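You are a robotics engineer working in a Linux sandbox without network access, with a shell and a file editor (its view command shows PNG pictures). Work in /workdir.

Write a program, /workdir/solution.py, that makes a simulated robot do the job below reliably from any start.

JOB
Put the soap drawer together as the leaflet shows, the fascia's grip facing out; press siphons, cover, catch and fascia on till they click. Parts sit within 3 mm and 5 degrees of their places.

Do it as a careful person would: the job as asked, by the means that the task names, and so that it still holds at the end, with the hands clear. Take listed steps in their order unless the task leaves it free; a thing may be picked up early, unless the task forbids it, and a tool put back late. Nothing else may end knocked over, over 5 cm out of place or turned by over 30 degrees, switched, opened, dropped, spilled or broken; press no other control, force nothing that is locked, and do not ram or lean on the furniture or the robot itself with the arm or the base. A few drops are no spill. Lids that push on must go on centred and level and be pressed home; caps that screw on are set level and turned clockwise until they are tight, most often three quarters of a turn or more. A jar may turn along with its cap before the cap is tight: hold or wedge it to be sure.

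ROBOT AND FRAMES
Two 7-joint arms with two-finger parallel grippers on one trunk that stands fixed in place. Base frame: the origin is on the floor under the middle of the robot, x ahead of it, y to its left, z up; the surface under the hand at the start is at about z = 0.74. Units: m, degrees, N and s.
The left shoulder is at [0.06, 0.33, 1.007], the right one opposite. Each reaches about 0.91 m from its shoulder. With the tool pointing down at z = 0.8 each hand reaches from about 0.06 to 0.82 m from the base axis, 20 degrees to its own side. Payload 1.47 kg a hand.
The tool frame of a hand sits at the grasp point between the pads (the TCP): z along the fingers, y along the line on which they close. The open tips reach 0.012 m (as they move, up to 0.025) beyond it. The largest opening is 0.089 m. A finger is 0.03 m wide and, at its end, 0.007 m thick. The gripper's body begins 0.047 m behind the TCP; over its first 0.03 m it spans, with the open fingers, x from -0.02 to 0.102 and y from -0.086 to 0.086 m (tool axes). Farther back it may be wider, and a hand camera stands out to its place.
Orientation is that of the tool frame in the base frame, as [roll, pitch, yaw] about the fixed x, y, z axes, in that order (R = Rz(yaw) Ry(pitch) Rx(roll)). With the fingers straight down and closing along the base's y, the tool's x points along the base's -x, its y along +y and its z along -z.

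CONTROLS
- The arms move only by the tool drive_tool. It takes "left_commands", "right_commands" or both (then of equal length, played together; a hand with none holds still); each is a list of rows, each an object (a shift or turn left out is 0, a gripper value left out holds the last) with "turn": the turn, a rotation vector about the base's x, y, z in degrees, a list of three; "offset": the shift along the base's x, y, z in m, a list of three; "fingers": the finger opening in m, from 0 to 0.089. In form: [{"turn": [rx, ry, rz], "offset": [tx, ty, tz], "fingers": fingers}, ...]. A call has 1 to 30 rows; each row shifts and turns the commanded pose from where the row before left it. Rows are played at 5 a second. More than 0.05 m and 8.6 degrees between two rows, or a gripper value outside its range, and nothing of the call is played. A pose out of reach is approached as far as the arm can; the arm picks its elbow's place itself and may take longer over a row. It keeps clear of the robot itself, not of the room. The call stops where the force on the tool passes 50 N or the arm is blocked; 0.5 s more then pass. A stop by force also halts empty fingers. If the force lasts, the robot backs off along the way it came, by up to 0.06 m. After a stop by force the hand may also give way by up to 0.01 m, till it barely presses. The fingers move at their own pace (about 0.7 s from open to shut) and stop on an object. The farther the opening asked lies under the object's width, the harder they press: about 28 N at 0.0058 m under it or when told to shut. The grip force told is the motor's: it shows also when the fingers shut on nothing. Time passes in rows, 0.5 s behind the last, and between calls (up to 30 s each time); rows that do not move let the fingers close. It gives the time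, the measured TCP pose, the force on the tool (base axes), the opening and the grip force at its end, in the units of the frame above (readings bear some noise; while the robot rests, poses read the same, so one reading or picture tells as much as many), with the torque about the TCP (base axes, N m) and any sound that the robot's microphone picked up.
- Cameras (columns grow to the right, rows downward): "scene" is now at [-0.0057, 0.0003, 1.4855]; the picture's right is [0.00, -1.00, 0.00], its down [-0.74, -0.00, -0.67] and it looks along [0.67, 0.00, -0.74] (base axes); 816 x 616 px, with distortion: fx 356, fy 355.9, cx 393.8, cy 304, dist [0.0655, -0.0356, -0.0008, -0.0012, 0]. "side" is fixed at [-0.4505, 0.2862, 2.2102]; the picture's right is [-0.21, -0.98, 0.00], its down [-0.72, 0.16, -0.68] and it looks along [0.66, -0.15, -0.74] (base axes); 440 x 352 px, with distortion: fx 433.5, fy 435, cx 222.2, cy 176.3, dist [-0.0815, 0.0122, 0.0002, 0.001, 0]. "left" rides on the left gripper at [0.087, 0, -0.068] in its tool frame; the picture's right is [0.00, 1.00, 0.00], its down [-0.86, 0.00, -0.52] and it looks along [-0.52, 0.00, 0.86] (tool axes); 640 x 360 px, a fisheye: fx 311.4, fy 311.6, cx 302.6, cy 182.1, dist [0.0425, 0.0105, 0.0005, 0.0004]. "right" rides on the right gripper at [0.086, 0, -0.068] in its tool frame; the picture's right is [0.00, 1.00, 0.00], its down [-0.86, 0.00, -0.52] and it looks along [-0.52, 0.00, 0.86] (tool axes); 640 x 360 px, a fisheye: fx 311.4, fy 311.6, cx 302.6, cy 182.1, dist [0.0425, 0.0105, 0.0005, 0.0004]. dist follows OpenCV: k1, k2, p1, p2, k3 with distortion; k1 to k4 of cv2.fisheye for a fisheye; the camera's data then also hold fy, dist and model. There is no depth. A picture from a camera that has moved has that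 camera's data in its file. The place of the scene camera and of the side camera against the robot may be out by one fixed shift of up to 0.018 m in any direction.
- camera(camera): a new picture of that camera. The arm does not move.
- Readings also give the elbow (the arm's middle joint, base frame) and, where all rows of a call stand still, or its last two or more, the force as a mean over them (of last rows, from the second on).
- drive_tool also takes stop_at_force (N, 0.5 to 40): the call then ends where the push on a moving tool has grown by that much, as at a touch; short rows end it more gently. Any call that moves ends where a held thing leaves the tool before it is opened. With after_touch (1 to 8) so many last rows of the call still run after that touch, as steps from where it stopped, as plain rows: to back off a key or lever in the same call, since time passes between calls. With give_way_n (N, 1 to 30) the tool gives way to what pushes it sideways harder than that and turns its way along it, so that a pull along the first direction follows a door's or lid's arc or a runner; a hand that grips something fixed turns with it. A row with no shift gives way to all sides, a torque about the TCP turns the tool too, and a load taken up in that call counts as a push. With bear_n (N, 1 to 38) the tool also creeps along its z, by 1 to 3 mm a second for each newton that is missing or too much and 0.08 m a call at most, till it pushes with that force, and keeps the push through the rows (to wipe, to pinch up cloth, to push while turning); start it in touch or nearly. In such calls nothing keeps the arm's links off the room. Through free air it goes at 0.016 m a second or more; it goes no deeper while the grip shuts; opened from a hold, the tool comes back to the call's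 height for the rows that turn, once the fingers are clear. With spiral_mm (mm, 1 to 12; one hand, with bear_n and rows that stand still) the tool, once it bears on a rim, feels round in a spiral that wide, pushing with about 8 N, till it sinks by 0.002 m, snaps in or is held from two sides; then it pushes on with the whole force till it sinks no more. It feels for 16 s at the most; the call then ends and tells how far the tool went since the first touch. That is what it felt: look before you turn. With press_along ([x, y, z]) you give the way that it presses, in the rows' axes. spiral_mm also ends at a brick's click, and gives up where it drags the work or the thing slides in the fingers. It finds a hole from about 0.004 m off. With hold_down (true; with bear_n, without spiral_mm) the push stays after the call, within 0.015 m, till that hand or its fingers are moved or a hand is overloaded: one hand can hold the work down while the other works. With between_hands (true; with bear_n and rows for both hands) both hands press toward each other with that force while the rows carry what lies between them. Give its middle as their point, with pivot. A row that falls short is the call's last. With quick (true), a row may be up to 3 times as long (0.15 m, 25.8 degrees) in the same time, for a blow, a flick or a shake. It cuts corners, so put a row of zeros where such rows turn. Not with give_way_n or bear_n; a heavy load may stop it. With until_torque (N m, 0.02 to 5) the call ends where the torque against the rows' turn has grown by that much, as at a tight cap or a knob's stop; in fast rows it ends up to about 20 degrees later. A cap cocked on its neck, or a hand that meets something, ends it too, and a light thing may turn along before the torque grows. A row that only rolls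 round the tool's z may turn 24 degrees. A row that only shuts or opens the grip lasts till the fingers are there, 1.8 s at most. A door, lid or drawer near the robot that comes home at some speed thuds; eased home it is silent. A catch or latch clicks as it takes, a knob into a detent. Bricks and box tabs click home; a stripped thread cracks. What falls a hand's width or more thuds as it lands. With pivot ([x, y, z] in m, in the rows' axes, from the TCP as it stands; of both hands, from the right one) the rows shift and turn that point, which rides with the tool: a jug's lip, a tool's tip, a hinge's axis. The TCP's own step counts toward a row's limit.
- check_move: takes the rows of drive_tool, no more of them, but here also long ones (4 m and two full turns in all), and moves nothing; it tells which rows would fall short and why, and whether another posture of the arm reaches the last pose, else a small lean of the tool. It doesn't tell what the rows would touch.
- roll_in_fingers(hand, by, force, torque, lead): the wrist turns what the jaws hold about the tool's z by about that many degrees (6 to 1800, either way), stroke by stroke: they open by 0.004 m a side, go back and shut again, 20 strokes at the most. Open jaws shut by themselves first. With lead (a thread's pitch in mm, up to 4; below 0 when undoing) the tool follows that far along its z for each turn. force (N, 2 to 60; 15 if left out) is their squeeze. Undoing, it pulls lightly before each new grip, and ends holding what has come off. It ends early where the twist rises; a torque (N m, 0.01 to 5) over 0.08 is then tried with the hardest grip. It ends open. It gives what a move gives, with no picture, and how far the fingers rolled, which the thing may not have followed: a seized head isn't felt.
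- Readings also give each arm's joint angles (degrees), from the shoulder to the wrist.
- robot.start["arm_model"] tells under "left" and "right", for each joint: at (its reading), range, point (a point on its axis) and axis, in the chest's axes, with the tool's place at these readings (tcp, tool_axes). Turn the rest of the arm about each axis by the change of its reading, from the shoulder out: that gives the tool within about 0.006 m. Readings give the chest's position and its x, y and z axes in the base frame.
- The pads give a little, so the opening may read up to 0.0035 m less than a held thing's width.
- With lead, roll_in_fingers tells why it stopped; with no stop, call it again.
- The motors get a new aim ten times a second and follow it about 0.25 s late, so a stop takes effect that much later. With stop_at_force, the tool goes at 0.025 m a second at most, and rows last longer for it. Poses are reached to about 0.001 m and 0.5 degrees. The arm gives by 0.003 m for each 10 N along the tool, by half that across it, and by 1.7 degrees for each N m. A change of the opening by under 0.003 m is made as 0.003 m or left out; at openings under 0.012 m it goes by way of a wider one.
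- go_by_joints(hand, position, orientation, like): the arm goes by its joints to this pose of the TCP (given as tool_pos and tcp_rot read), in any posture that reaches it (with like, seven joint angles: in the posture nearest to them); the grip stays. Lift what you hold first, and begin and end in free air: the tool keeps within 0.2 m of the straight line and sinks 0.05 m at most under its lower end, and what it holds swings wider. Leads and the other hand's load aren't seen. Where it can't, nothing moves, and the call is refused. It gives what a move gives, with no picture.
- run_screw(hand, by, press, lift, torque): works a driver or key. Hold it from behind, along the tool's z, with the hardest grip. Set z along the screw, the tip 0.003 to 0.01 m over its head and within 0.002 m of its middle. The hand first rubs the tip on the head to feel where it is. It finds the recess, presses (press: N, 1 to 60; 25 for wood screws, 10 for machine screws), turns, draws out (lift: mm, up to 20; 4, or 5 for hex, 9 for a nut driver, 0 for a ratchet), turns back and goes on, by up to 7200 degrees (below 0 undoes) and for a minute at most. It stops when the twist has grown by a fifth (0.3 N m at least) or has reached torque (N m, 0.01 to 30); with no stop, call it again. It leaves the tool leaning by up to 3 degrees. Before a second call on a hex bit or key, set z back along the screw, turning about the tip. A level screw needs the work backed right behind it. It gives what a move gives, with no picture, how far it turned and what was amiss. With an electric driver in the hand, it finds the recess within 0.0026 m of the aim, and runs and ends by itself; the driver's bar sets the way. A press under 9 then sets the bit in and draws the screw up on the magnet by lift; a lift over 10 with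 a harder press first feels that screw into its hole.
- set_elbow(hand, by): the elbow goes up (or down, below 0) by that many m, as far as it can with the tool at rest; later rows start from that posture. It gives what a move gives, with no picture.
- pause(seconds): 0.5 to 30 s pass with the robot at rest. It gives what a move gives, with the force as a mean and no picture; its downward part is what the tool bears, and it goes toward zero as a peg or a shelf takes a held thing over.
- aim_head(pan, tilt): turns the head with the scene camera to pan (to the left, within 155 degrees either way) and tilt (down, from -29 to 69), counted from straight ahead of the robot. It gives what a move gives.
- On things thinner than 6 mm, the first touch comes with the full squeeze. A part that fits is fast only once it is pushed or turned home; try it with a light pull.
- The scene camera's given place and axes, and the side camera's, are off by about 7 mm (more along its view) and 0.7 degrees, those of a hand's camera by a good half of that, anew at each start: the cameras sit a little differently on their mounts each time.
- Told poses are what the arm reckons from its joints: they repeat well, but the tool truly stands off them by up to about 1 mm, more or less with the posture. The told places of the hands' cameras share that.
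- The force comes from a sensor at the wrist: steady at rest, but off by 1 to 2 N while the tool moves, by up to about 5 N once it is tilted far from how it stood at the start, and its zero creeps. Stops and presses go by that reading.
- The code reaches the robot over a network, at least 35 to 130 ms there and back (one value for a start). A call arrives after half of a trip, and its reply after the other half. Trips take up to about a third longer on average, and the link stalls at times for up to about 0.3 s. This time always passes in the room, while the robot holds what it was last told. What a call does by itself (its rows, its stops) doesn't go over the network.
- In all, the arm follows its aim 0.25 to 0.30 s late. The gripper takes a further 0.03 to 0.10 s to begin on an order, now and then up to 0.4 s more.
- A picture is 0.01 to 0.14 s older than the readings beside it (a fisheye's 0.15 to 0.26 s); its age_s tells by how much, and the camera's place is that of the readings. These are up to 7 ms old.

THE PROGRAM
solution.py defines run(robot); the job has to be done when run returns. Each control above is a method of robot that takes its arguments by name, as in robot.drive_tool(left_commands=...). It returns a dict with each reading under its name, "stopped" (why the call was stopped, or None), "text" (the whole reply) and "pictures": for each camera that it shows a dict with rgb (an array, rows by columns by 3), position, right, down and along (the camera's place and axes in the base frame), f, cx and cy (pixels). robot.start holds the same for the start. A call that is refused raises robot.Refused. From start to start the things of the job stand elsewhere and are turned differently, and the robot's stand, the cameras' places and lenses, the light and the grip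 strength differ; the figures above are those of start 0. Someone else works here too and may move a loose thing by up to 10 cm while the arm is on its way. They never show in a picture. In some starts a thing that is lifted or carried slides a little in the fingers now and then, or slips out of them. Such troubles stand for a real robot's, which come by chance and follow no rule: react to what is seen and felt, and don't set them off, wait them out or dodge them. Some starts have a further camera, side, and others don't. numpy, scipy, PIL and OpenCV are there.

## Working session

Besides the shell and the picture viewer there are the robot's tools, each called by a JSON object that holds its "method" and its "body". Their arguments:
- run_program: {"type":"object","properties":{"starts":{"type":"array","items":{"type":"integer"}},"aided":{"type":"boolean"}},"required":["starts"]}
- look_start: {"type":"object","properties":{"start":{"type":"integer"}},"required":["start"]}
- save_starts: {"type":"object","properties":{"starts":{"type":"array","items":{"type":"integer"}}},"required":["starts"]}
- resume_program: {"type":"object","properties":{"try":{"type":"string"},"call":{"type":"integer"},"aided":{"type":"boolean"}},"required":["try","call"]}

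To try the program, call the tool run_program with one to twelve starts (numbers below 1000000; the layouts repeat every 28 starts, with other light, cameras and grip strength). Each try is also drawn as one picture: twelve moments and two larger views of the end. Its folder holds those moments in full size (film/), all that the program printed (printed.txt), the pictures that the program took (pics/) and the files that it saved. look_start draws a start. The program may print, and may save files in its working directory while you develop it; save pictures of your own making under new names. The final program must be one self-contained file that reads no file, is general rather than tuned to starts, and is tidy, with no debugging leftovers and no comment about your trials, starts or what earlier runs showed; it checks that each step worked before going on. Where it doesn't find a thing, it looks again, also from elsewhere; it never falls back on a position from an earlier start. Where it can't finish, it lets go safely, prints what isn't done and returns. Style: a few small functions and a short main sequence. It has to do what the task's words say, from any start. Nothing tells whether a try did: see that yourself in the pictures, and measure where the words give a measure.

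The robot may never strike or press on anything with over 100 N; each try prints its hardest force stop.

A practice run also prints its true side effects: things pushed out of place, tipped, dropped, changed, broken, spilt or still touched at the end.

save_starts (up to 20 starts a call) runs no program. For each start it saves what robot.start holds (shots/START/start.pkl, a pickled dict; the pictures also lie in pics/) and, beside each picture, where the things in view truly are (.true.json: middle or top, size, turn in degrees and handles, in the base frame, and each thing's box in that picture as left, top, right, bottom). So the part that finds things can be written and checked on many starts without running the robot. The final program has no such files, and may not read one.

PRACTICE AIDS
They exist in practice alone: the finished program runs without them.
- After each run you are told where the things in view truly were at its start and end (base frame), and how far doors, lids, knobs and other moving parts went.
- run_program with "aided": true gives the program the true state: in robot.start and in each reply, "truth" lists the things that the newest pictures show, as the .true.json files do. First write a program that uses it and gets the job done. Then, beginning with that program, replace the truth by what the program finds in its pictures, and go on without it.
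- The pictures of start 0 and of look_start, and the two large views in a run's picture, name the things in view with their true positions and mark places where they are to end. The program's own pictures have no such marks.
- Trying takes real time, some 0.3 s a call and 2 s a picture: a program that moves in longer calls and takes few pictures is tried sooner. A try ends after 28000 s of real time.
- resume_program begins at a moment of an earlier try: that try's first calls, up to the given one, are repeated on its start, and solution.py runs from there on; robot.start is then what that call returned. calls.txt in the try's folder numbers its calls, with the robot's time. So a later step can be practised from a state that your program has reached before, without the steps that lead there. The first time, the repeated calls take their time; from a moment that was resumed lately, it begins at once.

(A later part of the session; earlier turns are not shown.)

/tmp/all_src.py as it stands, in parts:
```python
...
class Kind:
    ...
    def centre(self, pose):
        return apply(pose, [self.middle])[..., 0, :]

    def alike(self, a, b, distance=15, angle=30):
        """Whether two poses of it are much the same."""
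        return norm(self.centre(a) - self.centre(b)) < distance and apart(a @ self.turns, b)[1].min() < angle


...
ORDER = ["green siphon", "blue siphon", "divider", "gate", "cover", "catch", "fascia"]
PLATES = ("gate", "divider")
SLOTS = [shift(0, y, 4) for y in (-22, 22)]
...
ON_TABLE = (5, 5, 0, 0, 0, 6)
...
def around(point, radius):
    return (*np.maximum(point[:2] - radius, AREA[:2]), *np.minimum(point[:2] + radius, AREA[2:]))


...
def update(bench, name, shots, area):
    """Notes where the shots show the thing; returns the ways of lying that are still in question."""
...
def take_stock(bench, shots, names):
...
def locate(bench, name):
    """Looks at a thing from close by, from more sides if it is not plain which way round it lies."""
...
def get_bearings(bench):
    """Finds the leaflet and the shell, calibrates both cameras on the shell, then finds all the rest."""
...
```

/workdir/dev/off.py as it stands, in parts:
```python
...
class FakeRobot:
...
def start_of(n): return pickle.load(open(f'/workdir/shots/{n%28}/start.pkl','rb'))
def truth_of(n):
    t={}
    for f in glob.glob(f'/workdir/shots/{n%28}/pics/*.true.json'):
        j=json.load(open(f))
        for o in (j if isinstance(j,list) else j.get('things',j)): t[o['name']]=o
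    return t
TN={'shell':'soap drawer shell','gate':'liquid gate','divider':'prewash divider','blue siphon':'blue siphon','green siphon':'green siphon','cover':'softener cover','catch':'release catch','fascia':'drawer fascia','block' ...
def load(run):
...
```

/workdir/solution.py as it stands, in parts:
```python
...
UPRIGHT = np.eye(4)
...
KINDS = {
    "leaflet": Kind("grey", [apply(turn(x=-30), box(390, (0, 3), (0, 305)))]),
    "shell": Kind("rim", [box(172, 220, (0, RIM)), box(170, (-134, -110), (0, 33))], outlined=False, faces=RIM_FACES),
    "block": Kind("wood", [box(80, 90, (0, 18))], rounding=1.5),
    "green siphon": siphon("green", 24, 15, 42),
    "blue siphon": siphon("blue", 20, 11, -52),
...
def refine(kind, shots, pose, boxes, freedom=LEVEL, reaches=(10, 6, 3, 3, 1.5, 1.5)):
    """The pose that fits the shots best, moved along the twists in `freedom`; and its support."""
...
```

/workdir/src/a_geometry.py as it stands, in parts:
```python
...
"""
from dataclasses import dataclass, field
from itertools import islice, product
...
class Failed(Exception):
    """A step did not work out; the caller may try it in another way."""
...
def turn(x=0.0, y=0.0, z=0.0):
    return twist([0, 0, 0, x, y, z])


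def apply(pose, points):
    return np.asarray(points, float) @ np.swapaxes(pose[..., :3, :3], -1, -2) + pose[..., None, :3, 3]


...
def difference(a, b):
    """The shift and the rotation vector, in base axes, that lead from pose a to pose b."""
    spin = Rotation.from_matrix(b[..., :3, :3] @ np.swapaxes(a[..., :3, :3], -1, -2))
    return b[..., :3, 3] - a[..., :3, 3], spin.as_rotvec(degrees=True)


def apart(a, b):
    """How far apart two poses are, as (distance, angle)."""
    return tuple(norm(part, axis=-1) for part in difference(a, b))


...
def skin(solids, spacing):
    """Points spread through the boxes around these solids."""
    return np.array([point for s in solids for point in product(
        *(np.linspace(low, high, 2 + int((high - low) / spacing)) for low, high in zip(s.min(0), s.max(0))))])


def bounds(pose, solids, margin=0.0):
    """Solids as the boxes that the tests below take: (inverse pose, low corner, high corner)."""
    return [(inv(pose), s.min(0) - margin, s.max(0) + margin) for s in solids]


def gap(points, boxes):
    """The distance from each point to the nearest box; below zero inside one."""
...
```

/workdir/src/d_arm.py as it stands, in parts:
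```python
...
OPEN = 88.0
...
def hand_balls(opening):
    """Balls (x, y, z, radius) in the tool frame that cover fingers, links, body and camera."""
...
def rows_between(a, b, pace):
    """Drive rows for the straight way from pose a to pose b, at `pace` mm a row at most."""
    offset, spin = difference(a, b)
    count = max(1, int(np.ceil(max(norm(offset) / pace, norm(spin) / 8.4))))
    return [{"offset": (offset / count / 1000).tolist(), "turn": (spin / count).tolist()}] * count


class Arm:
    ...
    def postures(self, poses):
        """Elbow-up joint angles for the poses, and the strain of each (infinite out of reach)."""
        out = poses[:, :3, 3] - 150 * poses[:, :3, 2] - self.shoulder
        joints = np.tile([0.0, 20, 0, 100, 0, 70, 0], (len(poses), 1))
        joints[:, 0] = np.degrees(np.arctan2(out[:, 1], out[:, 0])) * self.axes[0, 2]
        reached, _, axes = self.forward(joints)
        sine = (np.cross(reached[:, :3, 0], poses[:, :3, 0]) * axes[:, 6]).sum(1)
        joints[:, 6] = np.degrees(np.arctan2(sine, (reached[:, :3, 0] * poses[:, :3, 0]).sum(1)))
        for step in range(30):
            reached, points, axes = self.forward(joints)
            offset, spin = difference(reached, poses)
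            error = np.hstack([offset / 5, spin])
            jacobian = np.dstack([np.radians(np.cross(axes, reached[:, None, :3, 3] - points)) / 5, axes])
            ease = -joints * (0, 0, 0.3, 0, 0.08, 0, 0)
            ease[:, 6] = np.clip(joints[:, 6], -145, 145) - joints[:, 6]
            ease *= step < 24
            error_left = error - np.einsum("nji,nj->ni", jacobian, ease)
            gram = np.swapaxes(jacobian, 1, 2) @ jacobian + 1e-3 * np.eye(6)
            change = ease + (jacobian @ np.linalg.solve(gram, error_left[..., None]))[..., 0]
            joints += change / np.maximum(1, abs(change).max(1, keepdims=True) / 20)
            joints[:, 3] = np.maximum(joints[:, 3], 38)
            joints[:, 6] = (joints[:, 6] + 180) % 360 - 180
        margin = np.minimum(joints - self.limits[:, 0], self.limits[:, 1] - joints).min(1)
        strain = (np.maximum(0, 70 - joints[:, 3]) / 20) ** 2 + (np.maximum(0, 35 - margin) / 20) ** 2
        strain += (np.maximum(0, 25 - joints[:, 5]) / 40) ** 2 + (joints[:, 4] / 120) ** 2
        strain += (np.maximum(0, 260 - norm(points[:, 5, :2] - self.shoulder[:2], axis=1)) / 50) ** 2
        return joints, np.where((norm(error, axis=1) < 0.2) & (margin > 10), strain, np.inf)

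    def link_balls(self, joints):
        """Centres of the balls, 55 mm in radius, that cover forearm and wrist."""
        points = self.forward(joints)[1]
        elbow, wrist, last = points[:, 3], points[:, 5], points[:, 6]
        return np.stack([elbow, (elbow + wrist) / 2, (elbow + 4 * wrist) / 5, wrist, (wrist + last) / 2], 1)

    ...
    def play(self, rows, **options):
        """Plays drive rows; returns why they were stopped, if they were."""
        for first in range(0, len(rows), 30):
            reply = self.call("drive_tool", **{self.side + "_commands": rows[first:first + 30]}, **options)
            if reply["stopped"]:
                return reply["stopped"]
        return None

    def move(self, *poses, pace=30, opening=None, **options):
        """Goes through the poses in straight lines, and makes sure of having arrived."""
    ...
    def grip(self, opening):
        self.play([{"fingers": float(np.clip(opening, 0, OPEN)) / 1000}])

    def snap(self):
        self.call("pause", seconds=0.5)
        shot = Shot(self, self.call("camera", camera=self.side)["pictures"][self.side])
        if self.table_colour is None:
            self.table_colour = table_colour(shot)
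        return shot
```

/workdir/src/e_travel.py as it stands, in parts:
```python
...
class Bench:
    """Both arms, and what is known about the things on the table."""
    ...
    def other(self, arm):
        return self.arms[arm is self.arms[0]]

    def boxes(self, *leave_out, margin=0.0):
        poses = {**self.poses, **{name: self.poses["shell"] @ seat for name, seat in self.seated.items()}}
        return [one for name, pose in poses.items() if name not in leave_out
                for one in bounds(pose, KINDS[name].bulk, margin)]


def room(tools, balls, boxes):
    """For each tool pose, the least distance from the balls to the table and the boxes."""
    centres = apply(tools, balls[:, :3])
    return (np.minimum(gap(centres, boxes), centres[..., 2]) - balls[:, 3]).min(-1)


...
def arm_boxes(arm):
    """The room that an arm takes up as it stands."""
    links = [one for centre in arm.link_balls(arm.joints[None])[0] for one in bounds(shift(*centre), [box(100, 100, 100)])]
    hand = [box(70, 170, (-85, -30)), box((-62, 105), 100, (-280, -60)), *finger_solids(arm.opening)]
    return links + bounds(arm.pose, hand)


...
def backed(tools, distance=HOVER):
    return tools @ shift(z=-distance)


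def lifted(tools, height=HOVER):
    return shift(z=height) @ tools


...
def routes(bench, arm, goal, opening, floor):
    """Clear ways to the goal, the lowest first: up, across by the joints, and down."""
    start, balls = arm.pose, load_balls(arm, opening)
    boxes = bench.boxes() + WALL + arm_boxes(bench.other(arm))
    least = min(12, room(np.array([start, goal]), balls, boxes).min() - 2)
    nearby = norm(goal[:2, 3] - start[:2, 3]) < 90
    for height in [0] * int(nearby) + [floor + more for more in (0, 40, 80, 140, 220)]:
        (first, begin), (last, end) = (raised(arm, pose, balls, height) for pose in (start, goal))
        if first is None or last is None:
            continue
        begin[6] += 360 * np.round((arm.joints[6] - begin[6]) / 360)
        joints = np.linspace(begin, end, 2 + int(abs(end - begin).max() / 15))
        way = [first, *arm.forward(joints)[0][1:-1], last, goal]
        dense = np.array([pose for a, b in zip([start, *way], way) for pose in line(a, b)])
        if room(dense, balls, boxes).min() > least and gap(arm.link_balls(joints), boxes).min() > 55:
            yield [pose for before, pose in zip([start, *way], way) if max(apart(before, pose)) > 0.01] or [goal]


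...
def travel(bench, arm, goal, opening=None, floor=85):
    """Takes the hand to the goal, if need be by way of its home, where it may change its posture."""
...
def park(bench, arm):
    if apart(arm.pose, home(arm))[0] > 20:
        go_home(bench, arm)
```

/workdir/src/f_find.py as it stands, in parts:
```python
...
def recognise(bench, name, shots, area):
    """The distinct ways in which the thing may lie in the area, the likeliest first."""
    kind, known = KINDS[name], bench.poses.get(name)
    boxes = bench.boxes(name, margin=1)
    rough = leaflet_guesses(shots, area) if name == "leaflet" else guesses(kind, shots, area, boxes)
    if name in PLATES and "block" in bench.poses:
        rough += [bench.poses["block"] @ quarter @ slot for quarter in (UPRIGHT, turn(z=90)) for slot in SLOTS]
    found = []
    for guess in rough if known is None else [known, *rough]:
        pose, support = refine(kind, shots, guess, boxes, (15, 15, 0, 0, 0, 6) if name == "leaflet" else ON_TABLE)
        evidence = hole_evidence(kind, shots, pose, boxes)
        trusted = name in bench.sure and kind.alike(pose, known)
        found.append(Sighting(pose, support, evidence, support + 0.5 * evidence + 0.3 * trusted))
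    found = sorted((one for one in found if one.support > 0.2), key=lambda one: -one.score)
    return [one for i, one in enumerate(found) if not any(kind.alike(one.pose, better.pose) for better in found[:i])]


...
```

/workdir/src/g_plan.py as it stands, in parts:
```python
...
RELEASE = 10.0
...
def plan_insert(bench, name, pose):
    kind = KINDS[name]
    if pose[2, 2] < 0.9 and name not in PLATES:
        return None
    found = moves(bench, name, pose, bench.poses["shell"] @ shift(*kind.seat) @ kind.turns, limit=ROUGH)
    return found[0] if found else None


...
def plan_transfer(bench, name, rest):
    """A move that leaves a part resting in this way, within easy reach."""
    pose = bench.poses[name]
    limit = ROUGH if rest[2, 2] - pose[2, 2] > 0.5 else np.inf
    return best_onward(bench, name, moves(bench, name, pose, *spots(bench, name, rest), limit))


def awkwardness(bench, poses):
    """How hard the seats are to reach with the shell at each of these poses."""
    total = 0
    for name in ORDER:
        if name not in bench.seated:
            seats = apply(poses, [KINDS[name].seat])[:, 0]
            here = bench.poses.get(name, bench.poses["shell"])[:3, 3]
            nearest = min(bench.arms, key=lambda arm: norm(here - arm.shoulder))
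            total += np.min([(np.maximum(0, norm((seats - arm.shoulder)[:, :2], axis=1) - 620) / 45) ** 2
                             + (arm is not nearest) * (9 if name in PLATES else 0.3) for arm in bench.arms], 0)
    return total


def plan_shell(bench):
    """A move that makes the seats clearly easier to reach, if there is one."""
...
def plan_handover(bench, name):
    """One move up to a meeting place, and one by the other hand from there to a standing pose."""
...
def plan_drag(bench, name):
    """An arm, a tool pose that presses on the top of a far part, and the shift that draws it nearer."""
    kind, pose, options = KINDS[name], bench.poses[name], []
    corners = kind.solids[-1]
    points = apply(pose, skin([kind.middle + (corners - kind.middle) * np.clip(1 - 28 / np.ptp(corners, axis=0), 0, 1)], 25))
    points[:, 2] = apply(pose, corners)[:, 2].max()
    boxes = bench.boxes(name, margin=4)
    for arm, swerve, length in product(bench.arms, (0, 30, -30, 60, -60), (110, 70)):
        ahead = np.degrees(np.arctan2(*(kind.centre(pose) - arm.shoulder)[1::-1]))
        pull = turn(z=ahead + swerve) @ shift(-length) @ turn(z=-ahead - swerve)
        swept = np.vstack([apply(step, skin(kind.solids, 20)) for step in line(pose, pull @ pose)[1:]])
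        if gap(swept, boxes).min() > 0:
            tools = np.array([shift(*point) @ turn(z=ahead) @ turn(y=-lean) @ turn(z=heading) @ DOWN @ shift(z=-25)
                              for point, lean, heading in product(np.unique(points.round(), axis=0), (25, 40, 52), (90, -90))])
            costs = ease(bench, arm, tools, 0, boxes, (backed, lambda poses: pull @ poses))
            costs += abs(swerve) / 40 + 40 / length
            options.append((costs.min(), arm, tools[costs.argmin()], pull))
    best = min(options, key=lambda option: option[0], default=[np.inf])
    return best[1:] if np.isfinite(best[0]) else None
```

```bash
cd /workdir; python3 - <<'E'
p='src/d_arm.py'; s=open(p).read()
s=s.replace('''        return joints, np.where((norm(error''','''        strain += self.crossing(poses[:, :3, 3])
        return joints, np.where((norm(error''')
s=s.replace('''    def link_balls(self''','''    def crossing(self, points):
        """The strain of reaching far over to the other arm's side."""
        return (np.maximum(0, -np.sign(self.shoulder[1]) * points[..., 1] - 130) / 70) ** 2

    def link_balls(self''')
open(p,'w').write(s)
p='src/g_plan.py'; s=open(p).read()
s=s.replace('''                             + (arm is not nearest) * (9 if name in PLATES else 0.3) for arm in bench.arms], 0)''','''                             + arm.crossing(seats) + (arm is not nearest) * (9 if name in PLATES else 0.5)
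                             for arm in bench.arms], 0)''')
s=s.replace('''        if gap(swept, boxes).min() > 0:''','''        if gap(swept, boxes).min() > min(0, gap(apply(pose, skin(kind.solids, 20)), boxes).min()):''')
open(p,'w').write(s)
p='src/e_travel.py'; s=open(p).read()
s=s.replace('''    least = min(12, room(np.array([start, goal]), balls, boxes).min() - 2)
''','''    least = min(12, room(start, balls, boxes) - 2, max(0, room(goal, balls, boxes) - 2))
''')
open(p,'w').write(s)
E
cat > src/h_job.py <<'E'


# ---------------------------------------------------------------- handling

IN_FINGERS = (3, 0.3, 3, 0.3, 4, 0.5)
UNDER_HAND = (3, 3, 0.7, 0.3, 0.3, 2)


def touch(arm, goal, force, pace=1.0):
    """Goes slowly toward the goal till something pushes back; tells whether it did."""
    return bool(arm.play(rows_between(arm.pose, goal, pace), stop_at_force=force))


def close_on(arm, grasp):
    arm.grip(0)
    if not grasp.width - 4.5 < arm.opening < grasp.width + 2.5:
        raise Failed(f"the fingers missed the {grasp.name}")
    arm.held = replace(grasp)


def check_hold(bench, arm, shot):
    """Makes sure that the thing is still in the fingers, and notes how it has slid in them."""
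    held = arm.held
    if arm.opening < held.width - 5:
        arm.held = None
        raise Failed(f"the {held.name} slipped out of the fingers")
    pose, support = refine(KINDS[held.name], [shot], shot.tool @ held.hold, [], IN_FINGERS, shot.tool)
    if support > 0.3:
        held.hold = inv(shot.tool) @ pose


def pick(bench, arm, grasp):
    """Looks once more from just above, grips the thing and lifts it."""
    name, kind, planned = grasp.name, KINDS[grasp.name], bench.poses[grasp.name]
    hover = backed(grasp.tool)
    park(bench, bench.other(arm))
    travel(bench, arm, hover, OPEN if room(hover, hand_balls(OPEN), bench.boxes()) > 12 else grasp.opening)
    seen = update(bench, name, [arm.snap()], around(kind.centre(planned), 120 + kind.size / 2))
    if not seen or not kind.alike(planned, seen[0].pose, 8, 12):
        raise Failed(f"the {name} is not where it was")
    pose = min(seen[0].pose @ kind.turns, key=lambda one: apart(one, planned)[1])
    tool = pose @ inv(planned) @ grasp.tool
    arm.move(backed(tool, 30), opening=grasp.opening)
    arm.move(tool, pace=4, stop_at_force=8)
    close_on(arm, grasp)
    bench.poses.pop(name)
    if name != "shell":
        check_hold(bench, arm, arm.snap())
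    arm.move(lifted(arm.pose, 25), pace=8)


def let_go(arm):
    """Opens the fingers a little and draws them back; returns the pose at which the thing was left."""
    pose = arm.pose @ arm.held.hold
    arm.grip(max(arm.opening, arm.held.width) + RELEASE)
    arm.held = None
    arm.move(backed(arm.pose, 20), backed(arm.pose), pace=12)
    return pose


def put_down(bench, arm, target):
    name = arm.held.name
    travel(bench, arm, lifted(target @ inv(arm.held.hold), 35), floor=15 if name == "shell" else 85)
    if name != "shell":
        check_hold(bench, arm, arm.snap())
    tool = target @ inv(arm.held.hold)
    if room(tool, hand_balls(arm.opening), []) < -1:
        raise Failed(f"the {name} has slid too far in the fingers")
    arm.move(lifted(tool, 5), pace=10)
    touch(arm, lifted(tool, -1), 3)
    let_go(arm)
    bench.poses[name] = target


def carry_out(bench, move):
    pick(bench, move.arm, move.grasp)
    put_down(bench, move.arm, move.target)


def hand_over(bench, up, down):
    """One hand lifts the part and holds it out; the other takes it and stands it on the table."""
    giver, taker = up.arm, down.arm
    pick(bench, giver, up.grasp)
    travel(bench, giver, up.target @ inv(giver.held.hold))
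    check_hold(bench, giver, giver.snap())
    pose = giver.pose @ giver.held.hold
    travel(bench, taker, backed(pose @ inv(down.grasp.hold)), OPEN)
    pose, _ = refine(KINDS[up.grasp.name], [taker.snap()], pose, arm_boxes(giver), (3, 2, 2, 1, 2, 1), pose)
    taker.move(pose @ inv(down.grasp.hold), opening=down.grasp.opening, pace=5, stop_at_force=8)
    close_on(taker, down.grasp)
    let_go(giver)
    giver.move(backed(giver.pose, 30))
    park(bench, giver)
    put_down(bench, taker, down.target)


def drag(bench, name, arm, tool, pull):
    """Presses lightly on the top of a part that is too far off to be gripped, and draws it nearer."""
    park(bench, bench.other(arm))
    travel(bench, arm, backed(tool), 0)
    arm.move(lifted(tool, 14))
    if not touch(arm, lifted(tool, -4), 5):
        raise Failed(f"the {name} was not felt")
    arm.move(pull @ arm.pose, pace=8)
    arm.move(backed(arm.pose))
    bench.poses[name] = pull @ bench.poses[name]


def line_up(bench, arm, seat):
    """Holds the part just over its seat, by pictures of the rim and the part; returns the tool's goal."""
    for _ in range(4):
        shot = arm.snap()
        check_hold(bench, arm, shot)
        part = bounds(arm.pose @ arm.held.hold, KINDS[arm.held.name].solids, 2)
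        shell, support = refine(KINDS["shell"], [shot], bench.poses["shell"], part + seated_boxes(bench), UNDER_HAND)
        if support < 0.4:
            raise Failed("the shell is not where it was")
        bench.poses["shell"] = shell
        goal = shell @ seat @ inv(arm.held.hold)
        over = lifted(goal, 60 - seat[2, 3])
        distance, _ = apart(arm.pose, over)
        arm.move(over, pace=10)
        if distance < 3:
            return goal
    raise Failed("the part does not settle over its seat")


def seated_boxes(bench):
    return bench.boxes(*bench.poses, margin=2)


def insert(bench, move):
    arm, name = move.arm, move.grasp.name
    seat = inv(bench.poses["shell"]) @ move.target
    pick(bench, arm, move.grasp)
    travel(bench, arm, lifted(move.target @ inv(arm.held.hold), 60 - seat[2, 3]))
    goal = line_up(bench, arm, seat)
    dbg("SEAT", name, "goal", pz(goal), "at", pz(arm.pose))
    touch(arm, lifted(goal, -3), 6, 2.5)
    dbg("SEAT touched", arm.pose[:3, 3] - goal[:3, 3], arm.force)
    arm.snap()
    if KINDS[name].clicks:
        for force in (12, 12, 12):
            touch(arm, lifted(arm.pose, -12), force, 1)
            dbg("SEAT pressed", arm.pose[:3, 3] - goal[:3, 3], arm.force)
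            if arm.force[2] > 30:
                break
        arm.snap()
    let_go(arm)
    bench.seated[name] = seat
    arm.snap()


def advance(bench, name):
    """Takes a part one step nearer to its seat."""
    locate(bench, name)
    pose = bench.poses[name]
    if move := plan_insert(bench, name, pose):
        return insert(bench, move)
    if name == "fascia" and pose[2, 2] < 0.9:
        if name in bench.sure and (pair := plan_handover(bench, name)):
            return hand_over(bench, *pair)
    elif name in bench.sure and (move := plan_transfer(bench, name, UPRIGHT)):
        return carry_out(bench, move)
    if move := plan_transfer(bench, name, KINDS[name].rests[0]):
        return carry_out(bench, move)
    if plan := plan_drag(bench, name):
        return drag(bench, name, *plan)
    raise Failed(f"there is no way to take the {name}")


def recover(bench):
    for arm in bench.arms:
        if arm.held:
            raise SystemExit
        if room(arm.pose, hand_balls(arm.opening), bench.boxes()) < 40:
            arm.grip(arm.opening + RELEASE)
            arm.move(backed(arm.pose))


def bring_shell(bench):
    if move := plan_shell(bench):
        carry_out(bench, move)
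        locate(bench, "shell")


def run(robot):
    bench = Bench(robot)
    get_bearings(bench)
    bring_shell(bench)
    for name in ORDER:
        for _ in range(6):
            try:
                advance(bench, name)
            except Failed as problem:
                dbg("FAILED", problem)
                recover(bench)
            if name in bench.seated:
                break
    for arm in bench.arms:
        park(bench, arm)
E
sed -i 's/from dataclasses import dataclass, field/from dataclasses import dataclass, field, replace/' src/a_geometry.py
cat > dev/dbg.py <<'E'


# ---- development wrapper
import pickle as _pk, time as _tm, traceback as _tb, inspect as _in
np.set_printoptions(precision=1,suppress=True,linewidth=170)
_LOG=[]; _T0=_tm.time(); _STATE={'calls':0}; _OUT=[]
_TN={'shell':'soap drawer shell','gate':'liquid gate','divider':'prewash divider','cover':'softener cover','catch':'release catch','fascia':'drawer fascia','block':'slotted block'}
def dbg(*a):
    b=_STATE.get('bench'); r=b.arms[0].readings if b else {}
    line=' '.join(['[%3.0f|c%d|p%d]'%(r.get('clock',0),_STATE['calls'],len(_LOG)-1)]+[('%.2f'%x if isinstance(x,(float,np.floating)) else str(x)) for x in a])
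    with open('log.txt','a') as f: f.write(line+'\n')
def pz(T):
    return '(%.1f %.1f %.1f | %.1f %.1f %.1f)'%(*T[:3,3],*Rotation.from_matrix(T[:3,:3]).as_euler('zyx',degrees=True)[::-1])
def _lean(T): return np.degrees(np.arccos(min(1,-T[2,2])))
def _show(m): return m and '%s c%.1f lean %.0f>%.0f w%.0f g%.1f at(%.0f,%.0f)'%(m.arm.side[0],m.cost,_lean(m.grasp.tool),_lean(m.target@inv(m.grasp.hold)),m.grasp.width,m.grasp.cost,*m.target[:2,3])
def _truth(name):
    for o in _STATE.get('truth') or []:
        if o['name']==_TN.get(name,name): return 'true(%.0f %.0f %.0f y%.0f t%.0f)'%(*(np.array(o['centre'])*1000-(0,0,740)),o['yaw'],o['tilt'])
    return ''
def _wrap(name,before=None,after=None,owner=None):
    f=getattr(owner,name) if owner else globals().get(name)
    if f is None: return
    def g(*a,**k):
        s=before(*a,**k) if before else None
        r=f(*a,**k)
        if after: after(r,s,*a,**k)
        return r
    setattr(owner,name,g) if owner else globals().__setitem__(name,g)
def _bench(r,s,self,robot): _STATE['bench']=self
_wrap('__init__',after=_bench,owner=Bench)
def _shot(r,s,self,arm,picture):
    b=_STATE['bench']; self.index=len(_LOG)
    tag=[f.function for f in _in.stack(0)[1:12] if f.function not in('g','_shot','snap','__init__','look')][0]
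    _LOG.append(dict(tag=tag,cam=arm.side,pic=picture,mount=arm.mount.copy(),table=arm.table,colour=arm.table_colour,poses=dict(b.poses),seated=dict(b.seated),
        held=arm.held and (arm.held.name,arm.held.hold.copy()),truth=arm.readings.get('truth'),state={k:v for k,v in arm.readings.items() if k not in('pictures','arm_model','text','truth')}))
_wrap('__init__',after=_shot,owner=Shot)
def _call(r,s,self,control,**k):
    _STATE['calls']+=1
    if r.get('truth'): _STATE['truth']=r['truth']
    with open('replies.txt','a') as f: f.write('#%d %s %s %s\n%s\n'%(_STATE['calls'],self.side,control,{a:(b if 'commands' not in a else len(b)) for a,b in k.items()},r['text']))
    snd=[l for l in r['text'].splitlines() if 'sound' in l or 'heard' in l or 'microphone' in l]
    if r.get('stopped') or snd: dbg('   ',self.side,control,'stopped:',str(r.get('stopped'))[:110],snd or '')
_wrap('call',after=_call,owner=Arm)
def _cf(r,s,self,poses):
    _STATE['calls']+=1
    if not r: dbg('    cannot follow',self.side,pz(poses[-1]),self.joints)
_wrap('can_follow',after=_cf,owner=Arm)
def _upd(r,s,bench,name,shots,area):
    dbg('  see',name,' | '.join('s%.2f e%.1f up%.0f'%(o.support,o.evidence,o.pose[2,2]) for o in r),r and '(%.1f %.1f) y%.0f'%(*KINDS[name].centre(r[0].pose)[:2],np.degrees(np.arctan2(r[0].pose[1,0],r[0].pose[0,0]))),'sure' if name in bench.sure else '',_truth(name))
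_wrap('update',after=_upd)
_wrap('fit_mount',after=lambda r,s,bench,arm,shots: dbg('mount',arm.side,r,len(shots),pz(arm.mount),'table %.2f'%arm.table,pz(bench.poses['shell']),'sup',_STATE['support']))
def _fit(r,s,*a): _STATE['support']=r[1]
_wrap('fit',after=_fit)
_wrap('check_hold',before=lambda b,arm,shot: arm.held.hold.copy(),after=lambda r,s,b,arm,shot,*a: dbg('  hold',arm.held.name,'w%.1f'%arm.opening,'s%.2f'%_STATE['support'],'d',arm.held.hold[:3,:3]@KINDS[arm.held.name].middle+arm.held.hold[:3,3]-s[:3,:3]@KINDS[arm.held.name].middle-s[:3,3],difference(s,arm.held.hold)[1],_truth(arm.held.name)))
def _ref(r,s,kind,shots,pose,boxes,spread=None,*a):
    if spread is not None and spread is not ON_TABLE and spread is not IN_FINGERS and kind is not KINDS['leaflet']: dbg('  refit s%.2f'%r[1],*difference(pose,r[0]))
_wrap('refine',after=_ref)
_wrap('carry_out',before=lambda b,m: dbg('MOVE',m.grasp.name,_show(m)))
_wrap('insert',before=lambda b,m: dbg('INSERT',m.grasp.name,_show(m)),after=lambda r,s,b,m: dbg('DONE',m.grasp.name,_truth(m.grasp.name),_truth('shell')))
_wrap('hand_over',before=lambda b,u,d: dbg('HAND',_show(u),'/',_show(d)))
_wrap('drag',before=lambda b,n,arm,tool,pull: dbg('DRAG',n,arm.side,pz(tool),pull[:2,3]))
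def _failed(r,s,self,*a): dbg('!! Failed:',*a)
_wrap('__init__',after=_failed,owner=Failed)
_run=run
def run(robot):
    try: _run(robot)
    except BaseException as e:
        dbg('CRASH',_tb.format_exc()); print('CRASH',repr(e))
    finally:
        dbg('END real %.0f cpu %.0f'%(_tm.time()-_T0,_tm.process_time()))
        _pk.dump(_LOG,open('log.pkl','wb'))
E
cat > dev/build.sh <<'E'
#!/bin/bash
# build.sh [files...] : development build;  build.sh final : the clean program
cd /workdir
if [ "$1" = final ]; then cat src/[a-z]_*.py > solution.py; else cat src/[a-z]_*.py "$@" dev/dbg.py > solution.py; fi
python3 -m py_compile solution.py && wc -l solution.py
E
bash dev/build.sh; cd dev; python3 - <<'E'
from off import *
for n in (0,1,3,8,10,12):
    S=load(f'009_start{n}'); b=Bench(FakeRobot(start_of(n))); t=time.time()
    take_stock(b,S,list(KINDS)); T=truth_of(n)
    print(n,'%.0fs'%(time.time()-t),pz(b.poses['leaflet']),*['%s %s'%(k[:4],(KINDS[k].centre(b.poses[k])[:2]-np.array(T[TN[k]]['centre'][:2])*1000).round(0)) if k in b.poses else k+' MISSING' for k in KINDS if TN.get(k) in T])
E
```

```text
1488 solution.py
0 17s (861.1 -64.6 0.0 | 0.0 0.0 -94.4) shel [-13.  -7.] gate [-1. -6.] divi [-1. -6.] cove [ 4. -2.] fasc [-13.  16.] gree [3. 3.] blue [ 1. -1.] catc [2. 3.]
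1 14s (855.4 -15.4 0.0 | 0.0 0.0 -89.9) shel [ 5. -9.] bloc [1. 1.] gate [-1.  1.] divi [-1.  1.] cove [-2.  2.] fasc [-3.  2.] gree [-0.  2.] blue [-1.  1.] catc [-1.  3.]
3 15s (829.9 -12.8 0.0 | 0.0 0.0 -90.8) shel [-6.  8.] bloc [9. 6.] gate [ 4. -5.] divi [8. 5.] cove [3. 0.] fasc [11. -3.] gree [-2.  4.] blue [ 9. -5.] catc [5. 0.]
8 16s (867.5 -86.7 0.0 | 0.0 0.0 -91.2) shel [-12.  -8.] gate [ 0. -7.] divi [ -35. -169.] cove [2. 4.] fasc [-10.   1.] gree [-1. -1.] blue [-2. -6.] catc [-2.  2.]
10 15s (778.0 -106.6 0.0 | 0.0 0.0 -77.5) shel [-10.   5.] gate [ 1. -2.] divi [-1. -4.] cove [-2.  0.] fasc [-1. -1.] gree [-2. -1.] blue [-7. -4.] catc [-1. -1.]
12 15s (781.7 -129.8 0.0 | 0.0 0.0 -90.3) shel [-13.   1.] gate [-0.  4.] divi [1. 3.] cove [2. 2.] fasc [-2.  1.] gree [-2.  6.] blue [-5.  1.] catc [-2. -1.]
```

```bash
cd /workdir; python3 - <<'E'
p='src/f_find.py'; s=open(p).read()
s=s.replace('''    if name in PLATES and "block" in bench.poses:
        rough += [bench.poses["block"] @ quarter @ slot for quarter in (UPRIGHT, turn(z=90)) for slot in SLOTS]
''','''    if name in PLATES and "block" in bench.poses:
        rough += [bench.poses["block"] @ quarter @ slot for quarter in (UPRIGHT, turn(z=90)) for slot in SLOTS]
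''')
s=s.replace('''        trusted = name in bench.sure and kind.alike(pose, known)
''','''        trusted = name in bench.sure and kind.alike(pose, known) or name in PLATES and pose[2, 2] > 0.9
''')
open(p,'w').write(s)
E
bash dev/build.sh; wc -l src/*
```

```text
1488 solution.py
  106 src/a_geometry.py
   91 src/b_things.py
  288 src/c_vision.py
  180 src/d_arm.py
  151 src/e_travel.py
  176 src/f_find.py
  224 src/g_plan.py
  201 src/h_job.py
 1417 total
```

{"method": "run_program", "body": {"starts": [3,11,17], "aided": true}}

```text
start 3: the program ran to its end; ended at 402 s after 253 calls; force stops 0; side effects: none; picture: runs/010_start3/film.png
truly, at the start (base frame, m): soap drawer shell middle [0.516, 0.068, 0.766], turned 66.0 degrees; liquid gate middle [0.592, 0.283, 0.778], turned -109.0 degrees; prewash divider middle [0.633, 0.269, 0.778], turned -109.0 degrees; blue siphon middle [0.643, 0.397, 0.75], turned 125.0 degrees; green siphon middle [0.453, -0.18, 0.752], turned -118.0 degrees; softener cover middle [0.622, -0.172, 0.753], turned -69.0 degrees; release catch middle [0.586, -0.332, 0.749], turned -27.0 degrees; drawer fascia middle [0.817, 0.316, 0.751], turned -40.0 degrees; slotted block middle [0.612, 0.276, 0.749], turned -19.0 degrees
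truly, at the end (base frame, m): soap drawer shell middle [0.518, 0.067, 0.766], turned 65.0 degrees; liquid gate middle [0.459, 0.038, 0.778], turned -115.0 degrees; prewash divider middle [0.541, 0.12, 0.778], turned -115.0 degrees; blue siphon middle [0.558, 0.056, 0.768], turned 13.0 degrees; green siphon middle [0.472, 0.095, 0.768], turned -12.0 degrees; softener cover middle [0.665, -0.021, 0.754], turned 170.0 degrees; release catch middle [0.586, -0.332, 0.749], turned -27.0 degrees; drawer fascia middle [0.817, 0.316, 0.751], turned -40.0 degrees; slotted block middle [0.612, 0.276, 0.749], turned -19.0 degrees; soap drawer leaflet middle [0.916, -0.015, 0.873], turned -90.0 degrees
CRASH SystemExit()

start 11: the program ran to its end; ended at 534 s after 336 calls; force stops 0; side effects: soap front is still touched; picture: runs/010_start11/film.png
truly, at the start (base frame, m): soap drawer shell middle [0.513, -0.057, 0.766], turned 2.0 degrees; liquid gate middle [0.53, 0.142, 0.778], turned -75.0 degrees; prewash divider middle [0.573, 0.154, 0.778], turned -75.0 degrees; blue siphon middle [0.592, 0.302, 0.75], turned 61.0 degrees; green siphon middle [0.65, -0.447, 0.752], turned -104.0 degrees; softener cover middle [0.708, -0.086, 0.753], turned -107.0 degrees; release catch middle [0.53, -0.322, 0.749], turned 156.0 degrees; drawer fascia middle [0.813, 0.186, 0.751], turned 50.0 degrees; slotted block middle [0.551, 0.148, 0.749], turned 15.0 degrees
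truly, at the end (base frame, m): soap drawer shell middle [0.512, -0.057, 0.766], turned 2.0 degrees; liquid gate middle [0.459, -0.017, 0.778], turned -178.0 degrees; prewash divider middle [0.57, -0.053, 0.778], turned 2.0 degrees; blue siphon middle [0.519, -0.096, 0.768], turned 31.0 degrees; green siphon middle [0.516, -0.003, 0.768], turned 15.0 degrees; softener cover middle [0.519, -0.098, 0.797], turned 2.0 degrees; release catch middle [0.514, 0.05, 0.792], turned 2.0 degrees; drawer fascia middle [0.555, -0.105, 0.95], turned 31.0 degrees; soap drawer leaflet middle [0.909, -0.163, 0.873], turned -92.0 degrees; slotted block middle [0.551, 0.148, 0.749], turned 15.0 degrees
CRASH SystemExit()

start 17: the program ran to its end; ended at 775 s after 489 calls; force stops 0; side effects: none; picture: runs/010_start17/film.png
truly, at the start (base frame, m): soap drawer shell middle [0.609, 0.014, 0.766], turned 64.0 degrees; liquid gate middle [0.543, 0.275, 0.778], turned -89.0 degrees; prewash divider middle [0.587, 0.276, 0.778], turned -89.0 degrees; blue siphon middle [0.646, 0.23, 0.75], turned 12.0 degrees; green siphon middle [0.716, -0.253, 0.752], turned 112.0 degrees; softener cover middle [0.495, -0.243, 0.753], turned 151.0 degrees; release catch middle [0.643, -0.183, 0.749], turned 52.0 degrees; drawer fascia middle [0.908, 0.242, 0.751], turned 106.0 degrees; slotted block middle [0.565, 0.276, 0.749], turned 1.0 degrees
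truly, at the end (base frame, m): soap drawer shell middle [0.491, 0.052, 0.766], turned 64.0 degrees; liquid gate middle [0.43, 0.024, 0.778], turned -116.0 degrees; prewash divider middle [0.473, 0.125, 0.747], turned -115.0 degrees; blue siphon middle [0.529, 0.04, 0.768], turned -157.0 degrees; green siphon middle [0.445, 0.081, 0.767], turned -40.0 degrees; softener cover middle [0.531, 0.04, 0.797], turned -116.0 degrees; release catch middle [0.397, 0.104, 0.792], turned -116.0 degrees; drawer fascia middle [0.903, 0.243, 0.751], turned 107.0 degrees; slotted block middle [0.565, 0.276, 0.749], turned 1.0 degrees; soap drawer leaflet middle [0.941, -0.104, 0.873], turned -97.0 degrees
CRASH Failed('the left hand did not arrive: it fell short')
```

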